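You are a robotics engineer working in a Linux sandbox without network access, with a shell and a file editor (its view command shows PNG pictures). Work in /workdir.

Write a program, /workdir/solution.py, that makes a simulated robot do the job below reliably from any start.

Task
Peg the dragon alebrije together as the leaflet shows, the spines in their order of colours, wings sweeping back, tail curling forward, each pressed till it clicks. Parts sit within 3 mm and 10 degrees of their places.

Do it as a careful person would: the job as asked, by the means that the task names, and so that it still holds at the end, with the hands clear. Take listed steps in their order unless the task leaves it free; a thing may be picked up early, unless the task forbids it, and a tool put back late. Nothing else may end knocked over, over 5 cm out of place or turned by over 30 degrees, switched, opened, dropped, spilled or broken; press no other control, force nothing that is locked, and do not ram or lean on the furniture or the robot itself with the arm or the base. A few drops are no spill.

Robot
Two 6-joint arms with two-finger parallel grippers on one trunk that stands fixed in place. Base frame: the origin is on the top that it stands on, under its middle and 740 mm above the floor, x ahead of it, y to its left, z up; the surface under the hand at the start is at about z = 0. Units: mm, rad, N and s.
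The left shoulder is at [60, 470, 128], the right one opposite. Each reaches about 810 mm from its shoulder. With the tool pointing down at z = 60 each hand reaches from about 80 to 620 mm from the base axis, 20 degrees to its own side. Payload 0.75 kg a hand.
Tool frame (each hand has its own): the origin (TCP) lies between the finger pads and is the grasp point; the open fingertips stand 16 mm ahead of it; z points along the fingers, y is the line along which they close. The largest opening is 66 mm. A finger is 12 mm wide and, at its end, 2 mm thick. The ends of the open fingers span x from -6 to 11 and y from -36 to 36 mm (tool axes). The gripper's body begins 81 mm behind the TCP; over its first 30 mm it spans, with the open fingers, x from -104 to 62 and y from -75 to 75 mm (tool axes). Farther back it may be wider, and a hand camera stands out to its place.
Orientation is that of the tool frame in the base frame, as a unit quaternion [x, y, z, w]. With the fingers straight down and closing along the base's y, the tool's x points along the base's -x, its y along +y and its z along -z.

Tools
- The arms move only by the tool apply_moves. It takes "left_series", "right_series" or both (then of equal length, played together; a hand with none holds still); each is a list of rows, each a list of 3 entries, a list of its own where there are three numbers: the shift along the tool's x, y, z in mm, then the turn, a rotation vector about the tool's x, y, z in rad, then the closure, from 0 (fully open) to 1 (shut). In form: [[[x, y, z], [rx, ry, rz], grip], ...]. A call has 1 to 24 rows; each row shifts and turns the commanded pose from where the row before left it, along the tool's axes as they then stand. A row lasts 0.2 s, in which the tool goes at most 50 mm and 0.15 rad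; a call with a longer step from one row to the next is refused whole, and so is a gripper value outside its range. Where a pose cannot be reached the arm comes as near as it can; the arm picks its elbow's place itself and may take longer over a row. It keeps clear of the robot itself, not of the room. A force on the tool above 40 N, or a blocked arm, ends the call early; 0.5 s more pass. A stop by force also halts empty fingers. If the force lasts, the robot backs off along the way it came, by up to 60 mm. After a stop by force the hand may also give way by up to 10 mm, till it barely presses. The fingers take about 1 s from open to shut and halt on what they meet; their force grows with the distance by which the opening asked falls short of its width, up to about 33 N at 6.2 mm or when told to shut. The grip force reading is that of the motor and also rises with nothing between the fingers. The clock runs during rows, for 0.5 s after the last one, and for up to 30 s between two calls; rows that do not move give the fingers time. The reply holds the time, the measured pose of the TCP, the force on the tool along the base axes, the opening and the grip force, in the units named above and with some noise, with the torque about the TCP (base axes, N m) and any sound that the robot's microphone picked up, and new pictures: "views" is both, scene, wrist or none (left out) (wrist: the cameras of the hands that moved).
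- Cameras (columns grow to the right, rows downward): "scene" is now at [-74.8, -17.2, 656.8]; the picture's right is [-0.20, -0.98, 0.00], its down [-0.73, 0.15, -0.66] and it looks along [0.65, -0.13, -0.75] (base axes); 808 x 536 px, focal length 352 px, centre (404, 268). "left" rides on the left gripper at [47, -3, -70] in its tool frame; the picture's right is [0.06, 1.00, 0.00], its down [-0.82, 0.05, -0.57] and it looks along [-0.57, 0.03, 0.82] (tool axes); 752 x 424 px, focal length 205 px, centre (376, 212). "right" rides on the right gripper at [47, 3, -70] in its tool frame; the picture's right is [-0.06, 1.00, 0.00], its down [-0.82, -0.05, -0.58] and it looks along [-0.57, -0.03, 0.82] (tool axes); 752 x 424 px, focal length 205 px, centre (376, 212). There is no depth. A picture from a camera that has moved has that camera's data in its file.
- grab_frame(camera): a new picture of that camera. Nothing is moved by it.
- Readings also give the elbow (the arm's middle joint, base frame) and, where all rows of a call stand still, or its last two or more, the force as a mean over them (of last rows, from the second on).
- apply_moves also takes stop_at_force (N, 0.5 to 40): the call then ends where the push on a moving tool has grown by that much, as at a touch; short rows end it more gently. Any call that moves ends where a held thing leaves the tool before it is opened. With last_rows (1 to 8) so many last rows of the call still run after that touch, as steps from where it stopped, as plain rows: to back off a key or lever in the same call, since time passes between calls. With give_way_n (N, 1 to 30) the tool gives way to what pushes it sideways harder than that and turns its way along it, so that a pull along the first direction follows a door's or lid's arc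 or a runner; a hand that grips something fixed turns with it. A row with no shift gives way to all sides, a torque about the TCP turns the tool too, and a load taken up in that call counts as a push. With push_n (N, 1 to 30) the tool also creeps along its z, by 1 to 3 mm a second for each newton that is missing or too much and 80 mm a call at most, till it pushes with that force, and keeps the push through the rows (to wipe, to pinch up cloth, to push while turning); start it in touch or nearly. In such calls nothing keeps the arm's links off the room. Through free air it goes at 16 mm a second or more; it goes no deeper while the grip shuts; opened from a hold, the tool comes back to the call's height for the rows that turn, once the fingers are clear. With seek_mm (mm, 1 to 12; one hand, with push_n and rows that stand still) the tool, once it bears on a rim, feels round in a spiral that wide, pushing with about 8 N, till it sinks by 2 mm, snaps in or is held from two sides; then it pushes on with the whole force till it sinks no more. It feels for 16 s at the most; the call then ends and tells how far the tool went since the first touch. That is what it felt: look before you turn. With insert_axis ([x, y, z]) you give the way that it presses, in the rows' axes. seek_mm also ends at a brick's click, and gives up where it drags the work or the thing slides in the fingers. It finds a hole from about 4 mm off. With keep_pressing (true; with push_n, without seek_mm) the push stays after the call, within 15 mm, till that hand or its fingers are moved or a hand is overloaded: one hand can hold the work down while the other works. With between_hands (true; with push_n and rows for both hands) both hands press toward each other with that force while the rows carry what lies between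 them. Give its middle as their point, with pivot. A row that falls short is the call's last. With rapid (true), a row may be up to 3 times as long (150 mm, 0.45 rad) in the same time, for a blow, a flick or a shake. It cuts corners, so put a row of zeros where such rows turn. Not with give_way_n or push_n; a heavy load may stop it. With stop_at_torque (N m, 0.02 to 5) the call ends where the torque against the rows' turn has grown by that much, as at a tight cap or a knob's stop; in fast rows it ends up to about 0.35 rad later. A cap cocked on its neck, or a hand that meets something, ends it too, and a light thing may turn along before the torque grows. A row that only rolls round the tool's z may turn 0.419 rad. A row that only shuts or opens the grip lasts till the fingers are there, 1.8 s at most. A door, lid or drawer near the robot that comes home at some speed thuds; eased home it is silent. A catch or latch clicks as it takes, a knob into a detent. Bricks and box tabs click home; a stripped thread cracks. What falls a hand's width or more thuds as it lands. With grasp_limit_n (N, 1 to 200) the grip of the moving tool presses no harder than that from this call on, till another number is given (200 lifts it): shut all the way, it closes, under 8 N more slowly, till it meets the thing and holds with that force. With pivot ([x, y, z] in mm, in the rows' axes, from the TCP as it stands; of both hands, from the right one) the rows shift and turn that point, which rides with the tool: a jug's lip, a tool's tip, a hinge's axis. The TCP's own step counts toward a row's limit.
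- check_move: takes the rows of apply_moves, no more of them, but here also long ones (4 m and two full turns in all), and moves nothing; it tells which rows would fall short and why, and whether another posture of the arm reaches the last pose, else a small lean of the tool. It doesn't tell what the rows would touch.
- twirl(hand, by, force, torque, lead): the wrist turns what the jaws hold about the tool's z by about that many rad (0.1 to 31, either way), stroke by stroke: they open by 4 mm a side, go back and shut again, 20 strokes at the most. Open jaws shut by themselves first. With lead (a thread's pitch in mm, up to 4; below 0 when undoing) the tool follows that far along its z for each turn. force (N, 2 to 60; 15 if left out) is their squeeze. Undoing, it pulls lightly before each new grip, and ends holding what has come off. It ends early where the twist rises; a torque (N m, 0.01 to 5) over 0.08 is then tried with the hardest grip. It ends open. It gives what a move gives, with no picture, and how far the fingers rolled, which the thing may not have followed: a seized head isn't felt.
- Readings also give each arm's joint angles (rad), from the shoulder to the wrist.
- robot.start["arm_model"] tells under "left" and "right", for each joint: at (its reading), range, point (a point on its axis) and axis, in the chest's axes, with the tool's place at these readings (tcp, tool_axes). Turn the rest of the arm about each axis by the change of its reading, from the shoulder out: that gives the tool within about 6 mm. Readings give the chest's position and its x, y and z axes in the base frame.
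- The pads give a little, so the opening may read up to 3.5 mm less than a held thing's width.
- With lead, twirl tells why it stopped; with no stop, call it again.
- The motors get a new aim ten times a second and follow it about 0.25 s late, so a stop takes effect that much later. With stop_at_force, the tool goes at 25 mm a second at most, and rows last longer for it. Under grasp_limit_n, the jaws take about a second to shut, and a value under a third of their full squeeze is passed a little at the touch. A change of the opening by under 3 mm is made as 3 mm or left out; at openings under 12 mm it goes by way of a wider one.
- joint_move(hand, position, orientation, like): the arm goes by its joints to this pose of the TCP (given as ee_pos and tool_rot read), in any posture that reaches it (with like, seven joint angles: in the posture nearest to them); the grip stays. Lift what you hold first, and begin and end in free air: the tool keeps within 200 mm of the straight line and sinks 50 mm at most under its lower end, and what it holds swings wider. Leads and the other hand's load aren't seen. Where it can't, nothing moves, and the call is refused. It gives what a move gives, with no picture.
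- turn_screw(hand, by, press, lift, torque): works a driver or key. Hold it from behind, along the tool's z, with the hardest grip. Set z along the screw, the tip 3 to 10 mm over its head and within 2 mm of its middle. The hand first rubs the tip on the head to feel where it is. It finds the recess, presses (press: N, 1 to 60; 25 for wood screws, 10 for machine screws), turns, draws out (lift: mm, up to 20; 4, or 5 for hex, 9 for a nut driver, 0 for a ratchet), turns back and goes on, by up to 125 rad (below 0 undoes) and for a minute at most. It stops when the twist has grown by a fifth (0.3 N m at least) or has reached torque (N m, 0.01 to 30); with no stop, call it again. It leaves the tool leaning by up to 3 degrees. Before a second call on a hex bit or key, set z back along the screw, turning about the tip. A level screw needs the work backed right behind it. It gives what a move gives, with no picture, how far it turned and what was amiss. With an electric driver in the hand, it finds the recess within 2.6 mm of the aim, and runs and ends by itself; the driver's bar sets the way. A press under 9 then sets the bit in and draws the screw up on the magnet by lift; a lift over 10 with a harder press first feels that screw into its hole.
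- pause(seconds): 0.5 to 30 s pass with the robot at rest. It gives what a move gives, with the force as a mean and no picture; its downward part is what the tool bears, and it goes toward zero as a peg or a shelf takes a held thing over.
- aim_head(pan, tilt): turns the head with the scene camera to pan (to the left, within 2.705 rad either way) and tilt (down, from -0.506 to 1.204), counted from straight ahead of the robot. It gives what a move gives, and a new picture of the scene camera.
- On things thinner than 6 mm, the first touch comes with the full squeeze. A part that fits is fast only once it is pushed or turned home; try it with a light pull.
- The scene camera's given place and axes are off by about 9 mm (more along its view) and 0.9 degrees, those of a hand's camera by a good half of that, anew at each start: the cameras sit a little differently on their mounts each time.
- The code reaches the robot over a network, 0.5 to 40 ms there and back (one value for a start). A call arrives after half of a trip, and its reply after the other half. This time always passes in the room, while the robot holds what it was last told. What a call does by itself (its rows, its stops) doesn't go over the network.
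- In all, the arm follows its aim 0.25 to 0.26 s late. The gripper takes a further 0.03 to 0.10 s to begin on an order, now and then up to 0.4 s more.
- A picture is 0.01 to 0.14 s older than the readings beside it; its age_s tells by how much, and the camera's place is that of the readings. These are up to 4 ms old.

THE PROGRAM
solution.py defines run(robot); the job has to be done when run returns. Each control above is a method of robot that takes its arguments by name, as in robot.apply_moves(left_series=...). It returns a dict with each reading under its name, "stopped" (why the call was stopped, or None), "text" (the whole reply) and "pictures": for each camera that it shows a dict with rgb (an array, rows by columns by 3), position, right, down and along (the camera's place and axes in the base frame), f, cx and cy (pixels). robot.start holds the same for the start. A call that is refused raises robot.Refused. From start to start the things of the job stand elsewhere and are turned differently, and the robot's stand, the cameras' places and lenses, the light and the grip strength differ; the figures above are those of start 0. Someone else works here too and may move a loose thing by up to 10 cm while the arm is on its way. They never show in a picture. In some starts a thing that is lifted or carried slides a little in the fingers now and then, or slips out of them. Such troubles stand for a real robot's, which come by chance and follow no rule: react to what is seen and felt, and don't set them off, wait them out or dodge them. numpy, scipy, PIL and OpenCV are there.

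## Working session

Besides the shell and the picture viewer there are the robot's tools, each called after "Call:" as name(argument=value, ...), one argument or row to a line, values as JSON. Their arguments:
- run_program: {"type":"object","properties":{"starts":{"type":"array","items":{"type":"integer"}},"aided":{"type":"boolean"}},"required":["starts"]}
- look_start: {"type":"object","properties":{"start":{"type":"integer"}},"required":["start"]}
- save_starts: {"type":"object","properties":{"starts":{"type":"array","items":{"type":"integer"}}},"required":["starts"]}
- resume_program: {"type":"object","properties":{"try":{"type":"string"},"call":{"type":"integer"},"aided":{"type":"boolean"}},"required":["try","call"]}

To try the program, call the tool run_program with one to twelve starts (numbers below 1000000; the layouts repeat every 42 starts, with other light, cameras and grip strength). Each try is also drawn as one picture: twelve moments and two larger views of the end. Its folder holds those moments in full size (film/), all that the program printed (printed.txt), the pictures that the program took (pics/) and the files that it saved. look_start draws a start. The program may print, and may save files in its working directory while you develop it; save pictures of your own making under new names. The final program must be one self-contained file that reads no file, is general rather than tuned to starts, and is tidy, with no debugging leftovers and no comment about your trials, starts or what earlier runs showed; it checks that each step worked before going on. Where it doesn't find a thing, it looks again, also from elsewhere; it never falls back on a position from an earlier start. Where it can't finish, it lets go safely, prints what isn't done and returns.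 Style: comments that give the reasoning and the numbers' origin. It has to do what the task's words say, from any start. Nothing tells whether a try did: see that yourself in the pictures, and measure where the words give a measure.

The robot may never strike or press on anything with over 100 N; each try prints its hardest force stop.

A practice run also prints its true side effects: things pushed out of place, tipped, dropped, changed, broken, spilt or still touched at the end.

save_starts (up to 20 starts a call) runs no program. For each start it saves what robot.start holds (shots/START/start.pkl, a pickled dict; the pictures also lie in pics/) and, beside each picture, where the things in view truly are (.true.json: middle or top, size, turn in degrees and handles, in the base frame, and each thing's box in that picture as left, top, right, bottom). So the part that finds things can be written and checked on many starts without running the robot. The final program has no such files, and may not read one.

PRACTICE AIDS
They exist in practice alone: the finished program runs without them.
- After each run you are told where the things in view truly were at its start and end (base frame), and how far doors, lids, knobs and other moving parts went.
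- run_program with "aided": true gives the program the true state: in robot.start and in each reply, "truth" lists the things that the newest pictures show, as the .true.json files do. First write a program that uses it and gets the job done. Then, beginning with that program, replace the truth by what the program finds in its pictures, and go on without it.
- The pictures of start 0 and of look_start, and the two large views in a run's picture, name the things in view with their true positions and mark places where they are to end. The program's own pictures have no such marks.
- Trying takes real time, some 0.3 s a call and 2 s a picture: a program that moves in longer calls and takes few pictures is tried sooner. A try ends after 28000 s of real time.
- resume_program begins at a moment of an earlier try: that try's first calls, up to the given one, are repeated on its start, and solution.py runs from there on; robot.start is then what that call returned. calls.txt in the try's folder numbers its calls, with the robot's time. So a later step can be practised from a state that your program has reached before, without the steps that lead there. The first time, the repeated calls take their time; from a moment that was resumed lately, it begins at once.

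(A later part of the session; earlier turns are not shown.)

Call:
run_program(
  starts=[9,15,17,18,19,20,21,22,23,24,25,26],
  aided=true,
)

```text
start 9: the program ran to its end; ended at 838 s after 591 calls; force stops 0; side effects: none; picture: runs/041_start9/film.png
truly, at the start (base frame, mm): dragon body middle [219.0, -46.0, 62.0], turned 51.0 degrees; red spine middle [432.0, 322.0, 28.0], turned -99.0 degrees; orange spine middle [369.0, 306.0, 31.0], turned -99.0 degrees; yellow spine middle [417.0, 223.0, 34.0], turned -99.0 degrees; green spine middle [354.0, 207.0, 35.0], turned -99.0 degrees; blue spine middle [377.0, 356.0, 34.0], turned -99.0 degrees; purple spine middle [425.0, 272.0, 31.0], turned -99.0 degrees; pink spine middle [361.0, 257.0, 28.0], turned -99.0 degrees; white horn middle [239.0, -401.0, 34.0], turned -95.0 degrees; yellow ear middle [248.0, -302.0, 39.0], turned -95.0 degrees; orange wing middle [285.0, -337.0, 56.0], turned -95.0 degrees; white horn middle [235.0, -451.0, 34.0], turned -95.0 degrees; yellow ear middle [244.0, -352.0, 39.0], turned -95.0 degrees; orange wing middle [325.0, -341.0, 56.0], turned -95.0 degrees; green tail middle [300.0, -449.0, 63.0], turned -95.0 degrees; spine drying board middle [395.0, 277.0, 9.0], turned -99.0 degrees
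truly, at the end (base frame, mm): dragon body middle [132.0, -96.0, 62.0], turned 50.0 degrees; red spine middle [107.0, -124.0, 96.0], turned 49.0 degrees; orange spine middle [123.0, -106.0, 101.0], turned 50.0 degrees; yellow spine middle [139.0, -87.0, 104.0], turned 49.0 degrees; green spine middle [155.0, -68.0, 105.0], turned 50.0 degrees; blue spine middle [171.0, -50.0, 103.0], turned 49.0 degrees; purple spine middle [187.0, -31.0, 99.0], turned 50.0 degrees; pink spine middle [203.0, -12.0, 94.0], turned 49.0 degrees; white horn middle [43.0, -179.0, 137.0], turned 44.0 degrees; yellow ear middle [61.0, -148.0, 145.0], turned 50.0 degrees; orange wing middle [164.0, -102.0, 125.0], turned 50.0 degrees; white horn middle [63.0, -197.0, 137.0], turned 49.0 degrees; yellow ear middle [91.0, -174.0, 145.0], turned 50.0 degrees; orange wing middle [120.0, -64.0, 125.0], turned 50.0 degrees; green tail middle [232.0, 22.0, 124.0], turned 50.0 degrees; wing drying board middle [277.0, -378.0, 9.0], turned -95.0 degrees
All parts have clicked home.

start 15: the program ran to its end; ended at 812 s after 563 calls; force stops 0; side effects: none; picture: runs/041_start15/film.png
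truly, at the start (base frame, mm): dragon body middle [174.0, -52.0, 62.0], turned 106.0 degrees; red spine middle [291.0, 293.0, 28.0], turned -109.0 degrees; orange spine middle [226.0, 289.0, 31.0], turned -109.0 degrees; yellow spine middle [259.0, 199.0, 34.0], turned -109.0 degrees; green spine middle [194.0, 194.0, 35.0], turned -109.0 degrees; blue spine middle [242.0, 336.0, 34.0], turned -109.0 degrees; purple spine middle [275.0, 246.0, 31.0], turned -109.0 degrees; pink spine middle [210.0, 241.0, 28.0], turned -109.0 degrees; white horn middle [293.0, -418.0, 34.0], turned -93.0 degrees; yellow ear middle [299.0, -318.0, 39.0], turned -93.0 degrees; orange wing middle [337.0, -352.0, 56.0], turned -93.0 degrees; white horn middle [290.0, -468.0, 34.0], turned -93.0 degrees; yellow ear middle [296.0, -368.0, 39.0], turned -93.0 degrees; orange wing middle [377.0, -355.0, 56.0], turned -93.0 degrees; green tail middle [355.0, -464.0, 63.0], turned -93.0 degrees; leaflet middle [479.0, -39.0, 133.0], turned -86.0 degrees
truly, at the end (base frame, mm): dragon body middle [201.0, -93.0, 62.0], turned 120.0 degrees; red spine middle [219.0, -125.0, 96.0], turned 120.0 degrees; orange spine middle [207.0, -104.0, 101.0], turned 120.0 degrees; yellow spine middle [195.0, -83.0, 104.0], turned 120.0 degrees; green spine middle [183.0, -61.0, 105.0], turned 120.0 degrees; blue spine middle [171.0, -40.0, 103.0], turned 120.0 degrees; purple spine middle [158.0, -19.0, 99.0], turned 120.0 degrees; pink spine middle [146.0, 2.0, 94.0], turned 120.0 degrees; white horn middle [249.0, -205.0, 137.0], turned 129.0 degrees; yellow ear middle [226.0, -177.0, 145.0], turned 120.0 degrees; orange wing middle [218.0, -64.0, 125.0], turned 120.0 degrees; white horn middle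 [273.0, -191.0, 137.0], turned 120.0 degrees; yellow ear middle [260.0, -157.0, 145.0], turned 120.0 degrees; orange wing middle [167.0, -93.0, 125.0], turned 120.0 degrees; green tail middle [124.0, 42.0, 124.0], turned 119.0 degrees; wing drying board middle [329.0, -391.0, 9.0], turned -93.0 degrees
All parts have clicked home.

start 17: the program ran to its end; ended at 849 s after 610 calls; force stops 0; side effects: none; picture: runs/041_start17/film.png
truly, at the start (base frame, mm): dragon body middle [304.0, 37.0, 62.0], turned -134.0 degrees; red spine middle [364.0, 423.0, 28.0], turned -105.0 degrees; orange spine middle [299.0, 414.0, 31.0], turned -105.0 degrees; yellow spine middle [338.0, 326.0, 34.0], turned -105.0 degrees; green spine middle [274.0, 317.0, 35.0], turned -105.0 degrees; blue spine middle [312.0, 462.0, 34.0], turned -105.0 degrees; purple spine middle [351.0, 374.0, 31.0], turned -105.0 degrees; pink spine middle [287.0, 365.0, 28.0], turned -105.0 degrees; white horn middle [242.0, -344.0, 34.0], turned -96.0 degrees; yellow ear middle [252.0, -244.0, 39.0], turned -96.0 degrees; orange wing middle [288.0, -280.0, 56.0], turned -96.0 degrees; white horn middle [237.0, -393.0, 34.0], turned -96.0 degrees; yellow ear middle [247.0, -294.0, 39.0], turned -96.0 degrees; orange wing middle [328.0, -284.0, 56.0], turned -96.0 degrees; green tail middle [302.0, -392.0, 63.0], turned -96.0 degrees; spine drying board middle [322.0, 382.0, 9.0], turned -105.0 degrees
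truly, at the end (base frame, mm): dragon body middle [245.0, -61.0, 62.0], turned -177.0 degrees; red spine middle [282.0, -59.0, 96.0], turned -177.0 degrees; orange spine middle [258.0, -60.0, 101.0], turned -177.0 degrees; yellow spine middle [233.0, -61.0, 104.0], turned -177.0 degrees; green spine middle [209.0, -62.0, 105.0], turned -177.0 degrees; blue spine middle [184.0, -64.0, 103.0], turned -177.0 degrees; purple spine middle [160.0, -65.0, 99.0], turned -177.0 degrees; pink spine middle [135.0, -66.0, 94.0], turned -177.0 degrees; white horn middle [367.0, -68.0, 137.0], turned 178.0 degrees; yellow ear middle [331.0, -76.0, 145.0], turned -177.0 degrees; orange wing middle [227.0, -33.0, 125.0], turned -177.0 degrees; white horn middle [365.0, -41.0, 137.0], turned -177.0 degrees; yellow ear middle [329.0, -36.0, 145.0], turned -177.0 degrees; orange wing middle [230.0, -90.0, 125.0], turned -177.0 degrees; green tail middle [90.0, -69.0, 124.0], turned -177.0 degrees; spine drying board middle [324.0, 381.0, 9.0], turned -104.0 degrees
All parts have clicked home.

start 18: the program ran to its end; ended at 890 s after 635 calls; force stops 0; side effects: none; picture: runs/041_start18/film.png
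truly, at the start (base frame, mm): dragon body middle [259.0, 49.0, 62.0], turned 155.0 degrees; red spine middle [355.0, 375.0, 28.0], turned -113.0 degrees; orange spine middle [290.0, 375.0, 31.0], turned -113.0 degrees; yellow spine middle [316.0, 283.0, 34.0], turned -113.0 degrees; green spine middle [251.0, 283.0, 35.0], turned -113.0 degrees; blue spine middle [309.0, 421.0, 34.0], turned -113.0 degrees; purple spine middle [336.0, 329.0, 31.0], turned -113.0 degrees; pink spine middle [271.0, 329.0, 28.0], turned -113.0 degrees; white horn middle [233.0, -312.0, 34.0], turned -120.0 degrees; yellow ear middle [283.0, -225.0, 39.0], turned -120.0 degrees; orange wing middle [301.0, -273.0, 56.0], turned -120.0 degrees; white horn middle [208.0, -355.0, 34.0], turned -120.0 degrees; yellow ear middle [258.0, -269.0, 39.0], turned -120.0 degrees; orange wing middle [336.0, -293.0, 56.0], turned -120.0 degrees; green tail middle [269.0, -381.0, 63.0], turned -120.0 degrees; spine drying board middle [308.0, 341.0, 9.0], turned -113.0 degrees
truly, at the end (base frame, mm): dragon body middle [268.0, -33.0, 62.0], turned 153.0 degrees; red spine middle [301.0, -51.0, 96.0], turned 153.0 degrees; orange spine middle [280.0, -39.0, 101.0], turned 153.0 degrees; yellow spine middle [258.0, -28.0, 104.0], turned 153.0 degrees; green spine middle [236.0, -17.0, 105.0], turned 153.0 degrees; blue spine middle [214.0, -5.0, 103.0], turned 152.0 degrees; purple spine middle [193.0, 6.0, 99.0], turned 153.0 degrees; pink spine middle [171.0, 17.0, 94.0], turned 152.0 degrees; white horn middle [370.0, -101.0, 137.0], turned 156.0 degrees; yellow ear middle [335.0, -90.0, 145.0], turned 153.0 degrees; orange wing middle [267.0, 0.0, 125.0], turned 152.0 degrees; white horn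 middle [382.0, -77.0, 137.0], turned 154.0 degrees; yellow ear middle [353.0, -55.0, 145.0], turned 153.0 degrees; orange wing middle [240.0, -51.0, 125.0], turned 153.0 degrees; green tail middle [131.0, 38.0, 124.0], turned 153.0 degrees; spine drying board middle [313.0, 339.0, 9.0], turned -113.0 degrees
All parts have clicked home.

start 19: the program ran to its end; ended at 823 s after 562 calls; force stops 0; side effects: none; picture: runs/041_start19/film.png
truly, at the start (base frame, mm): dragon body middle [272.0, 45.0, 62.0], turned 23.0 degrees; red spine middle [397.0, 427.0, 28.0], turned -100.0 degrees; orange spine middle [334.0, 413.0, 31.0], turned -100.0 degrees; yellow spine middle [380.0, 328.0, 34.0], turned -100.0 degrees; green spine middle [316.0, 314.0, 35.0], turned -100.0 degrees; blue spine middle [342.0, 462.0, 34.0], turned -100.0 degrees; purple spine middle [388.0, 378.0, 31.0], turned -100.0 degrees; pink spine middle [325.0, 363.0, 28.0], turned -100.0 degrees; white horn middle [229.0, -379.0, 34.0], turned -96.0 degrees; yellow ear middle [239.0, -280.0, 39.0], turned -96.0 degrees; orange wing middle [276.0, -316.0, 56.0], turned -96.0 degrees; white horn middle [223.0, -429.0, 34.0], turned -96.0 degrees; yellow ear middle [234.0, -330.0, 39.0], turned -96.0 degrees; orange wing middle [315.0, -321.0, 56.0], turned -96.0 degrees; green tail middle [289.0, -428.0, 63.0], turned -96.0 degrees; spine drying board middle [359.0, 383.0, 9.0], turned -100.0 degrees
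truly, at the end (base frame, mm): dragon body middle [134.0, -114.0, 62.0], turned 63.0 degrees; red spine middle [117.0, -147.0, 96.0], turned 63.0 degrees; orange spine middle [128.0, -125.0, 101.0], turned 63.0 degrees; yellow spine middle [139.0, -104.0, 104.0], turned 63.0 degrees; green spine middle [150.0, -82.0, 105.0], turned 63.0 degrees; blue spine middle [161.0, -60.0, 103.0], turned 63.0 degrees; purple spine middle [172.0, -38.0, 99.0], turned 63.0 degrees; pink spine middle [183.0, -16.0, 94.0], turned 64.0 degrees; white horn middle [67.0, -216.0, 137.0], turned 62.0 degrees; yellow ear middle [78.0, -181.0, 145.0], turned 63.0 degrees; orange wing middle [167.0, -112.0, 125.0], turned 63.0 degrees; white horn middle [91.0, -228.0, 137.0], turned 70.0 degrees; yellow ear middle [113.0, -199.0, 145.0], turned 63.0 degrees; orange wing middle [116.0, -86.0, 125.0], turned 63.0 degrees; green tail middle [204.0, 24.0, 124.0], turned 63.0 degrees; spine drying board middle [362.0, 382.0, 9.0], turned -100.0 degrees
horn: the dragon is not where it was
All parts have clicked home.

start 20: the program ran to its end; ended at 833 s after 586 calls; force stops 0; side effects: none; picture: runs/041_start20/film.png
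truly, at the start (base frame, mm): dragon body middle [252.0, -147.0, 62.0], turned -18.0 degrees; red spine middle [225.0, 245.0, 28.0], turned -79.0 degrees; orange spine middle [171.0, 209.0, 31.0], turned -79.0 degrees; yellow spine middle [244.0, 147.0, 34.0], turned -79.0 degrees; green spine middle [189.0, 111.0, 35.0], turned -79.0 degrees; blue spine middle [161.0, 258.0, 34.0], turned -79.0 degrees; purple spine middle [234.0, 196.0, 31.0], turned -79.0 degrees; pink spine middle [180.0, 160.0, 28.0], turned -79.0 degrees; white horn middle [323.0, -466.0, 34.0], turned -79.0 degrees; yellow ear middle [303.0, -368.0, 39.0], turned -79.0 degrees; orange wing middle [348.0, -392.0, 56.0], turned -79.0 degrees; white horn middle [333.0, -515.0, 34.0], turned -79.0 degrees; yellow ear middle [313.0, -417.0, 39.0], turned -79.0 degrees; orange wing middle [388.0, -384.0, 56.0], turned -79.0 degrees; green tail middle [395.0, -495.0, 63.0], turned -79.0 degrees; wing drying board middle [352.0, -435.0, 9.0], turned -79.0 degrees
truly, at the end (base frame, mm): dragon body middle [178.0, -67.0, 62.0], turned 16.0 degrees; red spine middle [142.0, -78.0, 96.0], turned 16.0 degrees; orange spine middle [165.0, -71.0, 101.0], turned 16.0 degrees; yellow spine middle [189.0, -64.0, 104.0], turned 16.0 degrees; green spine middle [213.0, -57.0, 105.0], turned 16.0 degrees; blue spine middle [236.0, -50.0, 103.0], turned 16.0 degrees; purple spine middle [260.0, -44.0, 99.0], turned 16.0 degrees; pink spine middle [283.0, -37.0, 94.0], turned 16.0 degrees; white horn middle [57.0, -88.0, 137.0], turned 2.0 degrees; yellow ear middle [90.0, -72.0, 145.0], turned 16.0 degrees; orange wing middle [202.0, -90.0, 125.0], turned 16.0 degrees; white horn middle [65.0, -114.0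, 137.0], turned 10.0 degrees; yellow ear middle [101.0, -110.0, 145.0], turned 16.0 degrees; orange wing middle [186.0, -35.0, 125.0], turned 16.0 degrees; green tail middle [327.0, -24.0, 124.0], turned 16.0 degrees; wing drying board middle [353.0, -432.0, 9.0], turned -78.0 degrees
All parts have clicked home.

start 21: the program ran to its end; ended at 824 s after 562 calls; force stops 0; side effects: none; picture: runs/041_start21/film.png
truly, at the start (base frame, mm): dragon body middle [228.0, 88.0, 62.0], turned -131.0 degrees; red spine middle [322.0, 462.0, 28.0], turned -90.0 degrees; orange spine middle [262.0, 438.0, 31.0], turned -90.0 degrees; yellow spine middle [322.0, 362.0, 34.0], turned -90.0 degrees; green spine middle [261.0, 338.0, 35.0], turned -90.0 degrees; blue spine middle [263.0, 488.0, 34.0], turned -90.0 degrees; purple spine middle [322.0, 412.0, 31.0], turned -90.0 degrees; pink spine middle [262.0, 388.0, 28.0], turned -90.0 degrees; white horn middle [369.0, -312.0, 34.0], turned -69.0 degrees; yellow ear middle [333.0, -219.0, 39.0], turned -69.0 degrees; orange wing middle [382.0, -234.0, 56.0], turned -69.0 degrees; white horn middle [387.0, -359.0, 34.0], turned -69.0 degrees; yellow ear middle [351.0, -265.0, 39.0], turned -69.0 degrees; orange wing middle [419.0, -220.0, 56.0], turned -69.0 degrees; green tail middle [445.0, -328.0, 63.0], turned -69.0 degrees; spine drying board middle [292.0, 413.0, 9.0], turned -90.0 degrees
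truly, at the end (base frame, mm): dragon body middle [198.0, -117.0, 62.0], turned 84.0 degrees; red spine middle [194.0, -155.0, 96.0], turned 84.0 degrees; orange spine middle [196.0, -130.0, 101.0], turned 84.0 degrees; yellow spine middle [199.0, -106.0, 104.0], turned 84.0 degrees; green spine middle [202.0, -82.0, 105.0], turned 84.0 degrees; blue spine middle [205.0, -57.0, 103.0], turned 84.0 degrees; purple spine middle [207.0, -33.0, 99.0], turned 84.0 degrees; pink spine middle [210.0, -9.0, 94.0], turned 83.0 degrees; white horn middle [171.0, -237.0, 137.0], turned 84.0 degrees; yellow ear middle [168.0, -200.0, 145.0], turned 84.0 degrees; orange wing middle [229.0, -104.0, 125.0], turned 83.0 degrees; white horn middle [198.0, -240.0, 137.0], turned 84.0 degrees; yellow ear middle [208.0, -205.0, 145.0], turned 84.0 degrees; orange wing middle [171.0, -98.0, 125.0], turned 84.0 degrees; green tail middle [215.0, 36.0, 124.0], turned 83.0 degrees; spine drying board middle [296.0, 413.0, 9.0], turned -91.0 degrees
All parts have clicked home.

start 22: the program ran to its end; ended at 856 s after 606 calls; force stops 0; side effects: none; picture: runs/041_start22/film.png
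truly, at the start (base frame, mm): dragon body middle [238.0, 2.0, 62.0], turned -116.0 degrees; red spine middle [427.0, 376.0, 28.0], turned -100.0 degrees; orange spine middle [363.0, 362.0, 31.0], turned -100.0 degrees; yellow spine middle [410.0, 278.0, 34.0], turned -100.0 degrees; green spine middle [346.0, 264.0, 35.0], turned -100.0 degrees; blue spine middle [372.0, 411.0, 34.0], turned -100.0 degrees; purple spine middle [418.0, 327.0, 31.0], turned -100.0 degrees; pink spine middle [355.0, 313.0, 28.0], turned -100.0 degrees; white horn middle [282.0, -374.0, 34.0], turned -80.0 degrees; yellow ear middle [265.0, -276.0, 39.0], turned -80.0 degrees; orange wing middle [310.0, -301.0, 56.0], turned -80.0 degrees; white horn middle [291.0, -424.0, 34.0], turned -80.0 degrees; yellow ear middle [274.0, -325.0, 39.0], turned -80.0 degrees; orange wing middle [350.0, -294.0, 56.0], turned -80.0 degrees; green tail middle [353.0, -405.0, 63.0], turned -80.0 degrees; leaflet middle [535.0, -55.0, 133.0], turned -90.0 degrees
truly, at the end (base frame, mm): dragon body middle [244.0, -61.0, 62.0], turned -180.0 degrees; red spine middle [281.0, -61.0, 96.0], turned -180.0 degrees; orange spine middle [257.0, -61.0, 101.0], turned -180.0 degrees; yellow spine middle [232.0, -61.0, 104.0], turned -179.0 degrees; green spine middle [208.0, -61.0, 105.0], turned -180.0 degrees; blue spine middle [183.0, -61.0, 103.0], turned -180.0 degrees; purple spine middle [159.0, -62.0, 99.0], turned -180.0 degrees; pink spine middle [134.0, -62.0, 94.0], turned -179.0 degrees; white horn middle [365.0, -74.0, 137.0], turned -179.0 degrees; yellow ear middle [329.0, -81.0, 145.0], turned -180.0 degrees; orange wing middle [227.0, -32.0, 125.0], turned -180.0 degrees; white horn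 middle [365.0, -47.0, 137.0], turned -178.0 degrees; yellow ear middle [329.0, -41.0, 145.0], turned -180.0 degrees; orange wing middle [227.0, -90.0, 125.0], turned -180.0 degrees; green tail middle [89.0, -62.0, 124.0], turned 180.0 degrees; wing drying board middle [315.0, -342.0, 9.0], turned -79.0 degrees
All parts have clicked home.

start 23: the program ran to its end; ended at 835 s after 576 calls; force stops 0; side effects: none; picture: runs/041_start23/film.png
truly, at the start (base frame, mm): dragon body middle [261.0, -41.0, 62.0], turned 36.0 degrees; red spine middle [330.0, 297.0, 28.0], turned -123.0 degrees; orange spine middle [266.0, 309.0, 31.0], turned -123.0 degrees; yellow spine middle [276.0, 213.0, 34.0], turned -123.0 degrees; green spine middle [212.0, 225.0, 35.0], turned -123.0 degrees; blue spine middle [294.0, 350.0, 34.0], turned -123.0 degrees; purple spine middle [303.0, 255.0, 31.0], turned -123.0 degrees; pink spine middle [239.0, 267.0, 28.0], turned -123.0 degrees; white horn middle [370.0, -418.0, 34.0], turned -70.0 degrees; yellow ear middle [335.0, -324.0, 39.0], turned -70.0 degrees; orange wing middle [384.0, -340.0, 56.0], turned -70.0 degrees; white horn middle [387.0, -465.0, 34.0], turned -70.0 degrees; yellow ear middle [353.0, -371.0, 39.0], turned -70.0 degrees; orange wing middle [422.0, -327.0, 56.0], turned -70.0 degrees; green tail middle [446.0, -435.0, 63.0], turned -70.0 degrees; spine drying board middle [278.0, 271.0, 9.0], turned -123.0 degrees
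truly, at the end (base frame, mm): dragon body middle [169.0, -99.0, 62.0], turned 36.0 degrees; red spine middle [139.0, -121.0, 96.0], turned 36.0 degrees; orange spine middle [158.0, -107.0, 101.0], turned 36.0 degrees; yellow spine middle [178.0, -92.0, 104.0], turned 36.0 degrees; green spine middle [198.0, -78.0, 105.0], turned 36.0 degrees; blue spine middle [218.0, -64.0, 103.0], turned 36.0 degrees; purple spine middle [238.0, -49.0, 99.0], turned 36.0 degrees; pink spine middle [258.0, -35.0, 94.0], turned 36.0 degrees; white horn middle [62.0, -159.0, 137.0], turned 34.0 degrees; yellow ear middle [88.0, -133.0, 145.0], turned 36.0 degrees; orange wing middle [199.0, -113.0, 125.0], turned 36.0 degrees; white horn middle [78.0, -181.0, 137.0], turned 36.0 degrees; yellow ear middle [111.0, -165.0, 145.0], turned 36.0 degrees; orange wing middle [166.0, -66.0, 125.0], turned 35.0 degrees; green tail middle [295.0, -9.0, 124.0], turned 36.0 degrees; wing drying board middle [390.0, -383.0, 9.0], turned -69.0 degrees
All parts have clicked home.

start 24: the program ran to its end; ended at 942 s after 583 calls; force stops 1, the hardest at 50 N; side effects: none; picture: runs/041_start24/film.png
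truly, at the start (base frame, mm): dragon body middle [220.0, -120.0, 62.0], turned 123.0 degrees; red spine middle [278.0, 292.0, 28.0], turned -85.0 degrees; orange spine middle [220.0, 262.0, 31.0], turned -85.0 degrees; yellow spine middle [287.0, 193.0, 34.0], turned -85.0 degrees; green spine middle [229.0, 162.0, 35.0], turned -85.0 degrees; blue spine middle [216.0, 312.0, 34.0], turned -85.0 degrees; purple spine middle [282.0, 242.0, 31.0], turned -85.0 degrees; pink spine middle [225.0, 212.0, 28.0], turned -85.0 degrees; white horn middle [310.0, -462.0, 34.0], turned -94.0 degrees; yellow ear middle [318.0, -363.0, 39.0], turned -94.0 degrees; orange wing middle [355.0, -398.0, 56.0], turned -94.0 degrees; white horn middle [307.0, -512.0, 34.0], turned -94.0 degrees; yellow ear middle [314.0, -413.0, 39.0], turned -94.0 degrees; orange wing middle [395.0, -401.0, 56.0], turned -94.0 degrees; green tail middle [372.0, -509.0, 63.0], turned -94.0 degrees; wing drying board middle [347.0, -440.0, 9.0], turned -94.0 degrees
truly, at the end (base frame, mm): dragon body middle [173.0, -110.0, 62.0], turned 95.0 degrees; red spine middle [176.0, -147.0, 96.0], turned 95.0 degrees; orange spine middle [174.0, -123.0, 101.0], turned 95.0 degrees; yellow spine middle [172.0, -99.0, 104.0], turned 95.0 degrees; green spine middle [170.0, -74.0, 105.0], turned 95.0 degrees; blue spine middle [167.0, -50.0, 103.0], turned 95.0 degrees; purple spine middle [165.0, -25.0, 99.0], turned 95.0 degrees; pink spine middle [163.0, -1.0, 94.0], turned 95.0 degrees; white horn middle [170.0, -232.0, 137.0], turned 98.0 degrees; yellow ear middle [161.0, -197.0, 145.0], turned 95.0 degrees; orange wing middle [359.0, -396.0, 56.0], turned -94.0 degrees; white horn middle [197.0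, -230.0, 137.0], turned 99.0 degrees; yellow ear middle [200.0, -193.0, 145.0], turned 95.0 degrees; orange wing middle [395.0, -399.0, 56.0], turned -94.0 degrees; green tail middle [290.0, -451.0, 24.0], turned -64.0 degrees; wing drying board middle [347.0, -438.0, 9.0], turned -94.0 degrees
tail: the right board does not show from where the hand has to work
tail: the right board does not show from where the hand has to work
tail: the right board does not show from where the hand has to work
tail: the right board does not show from where the hand has to work
tail: the right arm was stopped (stopped in row 1 (right hand): the force on the tool passed its limit at 50 N (the readings are from after the stop); the commanded pose is now the measured one)
tail: the right board does not show from where the hand has to work
Not done: tail, wing, wing

start 25: the program ran to its end; ended at 893 s after 611 calls; force stops 0; side effects: none; picture: runs/041_start25/film.png
truly, at the start (base frame, mm): dragon body middle [282.0, 15.0, 62.0], turned 154.0 degrees; red spine middle [261.0, 338.0, 28.0], turned -80.0 degrees; orange spine middle [206.0, 303.0, 31.0], turned -80.0 degrees; yellow spine middle [277.0, 239.0, 34.0], turned -80.0 degrees; green spine middle [222.0, 205.0, 35.0], turned -80.0 degrees; blue spine middle [197.0, 353.0, 34.0], turned -80.0 degrees; purple spine middle [269.0, 289.0, 31.0], turned -80.0 degrees; pink spine middle [214.0, 254.0, 28.0], turned -80.0 degrees; white horn middle [236.0, -290.0, 34.0], turned -116.0 degrees; yellow ear middle [279.0, -200.0, 39.0], turned -116.0 degrees; orange wing middle [301.0, -246.0, 56.0], turned -116.0 degrees; white horn middle [214.0, -335.0, 34.0], turned -116.0 degrees; yellow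 ear middle [257.0, -245.0, 39.0], turned -116.0 degrees; orange wing middle [337.0, -264.0, 56.0], turned -116.0 degrees; green tail middle [276.0, -356.0, 63.0], turned -116.0 degrees; spine drying board middle [239.0, 284.0, 9.0], turned -80.0 degrees
truly, at the end (base frame, mm): dragon body middle [226.0, -36.0, 62.0], turned 147.0 degrees; red spine middle [257.0, -56.0, 96.0], turned 147.0 degrees; orange spine middle [236.0, -43.0, 101.0], turned 147.0 degrees; yellow spine middle [216.0, -29.0, 104.0], turned 148.0 degrees; green spine middle [195.0, -16.0, 105.0], turned 148.0 degrees; blue spine middle [175.0, -3.0, 103.0], turned 147.0 degrees; purple spine middle [154.0, 10.0, 99.0], turned 148.0 degrees; pink spine middle [133.0, 24.0, 94.0], turned 148.0 degrees; white horn middle [321.0, -112.0, 137.0], turned 153.0 degrees; yellow ear middle [287.0, -98.0, 145.0], turned 147.0 degrees; orange wing middle [227.0, -2.0, 125.0], turned 148.0 degrees; white horn middle [335.0, -90.0, 137.0], turned 151.0 degrees; yellow ear middle [308.0, -65.0, 145.0], turned 147.0 degrees; orange wing middle [196.0, -51.0, 125.0], turned 147.0 degrees; green tail middle [95.0, 48.0, 124.0], turned 148.0 degrees; wing drying board middle [282.0, -277.0, 9.0], turned -116.0 degrees
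All parts have clicked home.

start 26: the program ran to its end; ended at 974 s after 665 calls; force stops 0; side effects: none; picture: runs/041_start26/film.png
truly, at the start (base frame, mm): dragon body middle [273.0, -23.0, 62.0], turned -109.0 degrees; red spine middle [273.0, 402.0, 28.0], turned -78.0 degrees; orange spine middle [220.0, 365.0, 31.0], turned -78.0 degrees; yellow spine middle [294.0, 304.0, 34.0], turned -78.0 degrees; green spine middle [241.0, 267.0, 35.0], turned -78.0 degrees; blue spine middle [210.0, 414.0, 34.0], turned -78.0 degrees; purple spine middle [284.0, 353.0, 31.0], turned -78.0 degrees; pink spine middle [230.0, 316.0, 28.0], turned -78.0 degrees; white horn middle [197.0, -379.0, 34.0], turned -73.0 degrees; yellow ear middle [167.0, -284.0, 39.0], turned -73.0 degrees; orange wing middle [215.0, -303.0, 56.0], turned -73.0 degrees; white horn middle [212.0, -427.0, 34.0], turned -73.0 degrees; yellow ear middle [182.0, -332.0, 39.0], turned -73.0 degrees; orange wing middle [253.0, -291.0, 56.0], turned -73.0 degrees; green tail middle [272.0, -400.0, 63.0], turned -73.0 degrees; spine drying board middle [254.0, 347.0, 9.0], turned -78.0 degrees
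truly, at the end (base frame, mm): dragon body middle [266.0, -70.0, 62.0], turned 174.0 degrees; red spine middle [303.0, -74.0, 96.0], turned 174.0 degrees; orange spine middle [279.0, -71.0, 101.0], turned 174.0 degrees; yellow spine middle [255.0, -69.0, 104.0], turned 174.0 degrees; green spine middle [230.0, -66.0, 105.0], turned 174.0 degrees; blue spine middle [206.0, -64.0, 103.0], turned 174.0 degrees; purple spine middle [182.0, -61.0, 99.0], turned 174.0 degrees; pink spine middle [157.0, -59.0, 94.0], turned 174.0 degrees; white horn middle [386.0, -96.0, 137.0], turned 161.0 degrees; yellow ear middle [349.0, -98.0, 145.0], turned 174.0 degrees; orange wing middle [253.0, -39.0, 125.0], turned 174.0 degrees; white horn middle [388.0, -69.0, 137.0], turned 147.0 degrees; yellow ear middle [353.0, -59.0, 145.0], turned 174.0 degrees; orange wing middle [247.0, -97.0, 125.0], turned 174.0 degrees; green tail middle [112.0, -54.0, 124.0], turned 174.0 degrees; spine drying board middle [261.0, 341.0, 9.0], turned -79.0 degrees
red spine: the red spine has not clicked
All parts have clicked home.
```

```bash
cd /workdir; wc -l src/*.py; ls runs | tail -20
```

```text
   64 src/a_geom.py
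   97 src/b2_survey.py
  368 src/b_vision.py
  300 src/c_rig.py
  277 src/d_room.py
  639 src/e_job.py
 1745 total
038_start12
038_start14
038_start16
038_start27
038_start7
038_start9
039_start14
040_start14
041_start15
041_start17
041_start18
041_start19
041_start20
041_start21
041_start22
041_start23
041_start24
041_start25
041_start26
041_start9
```

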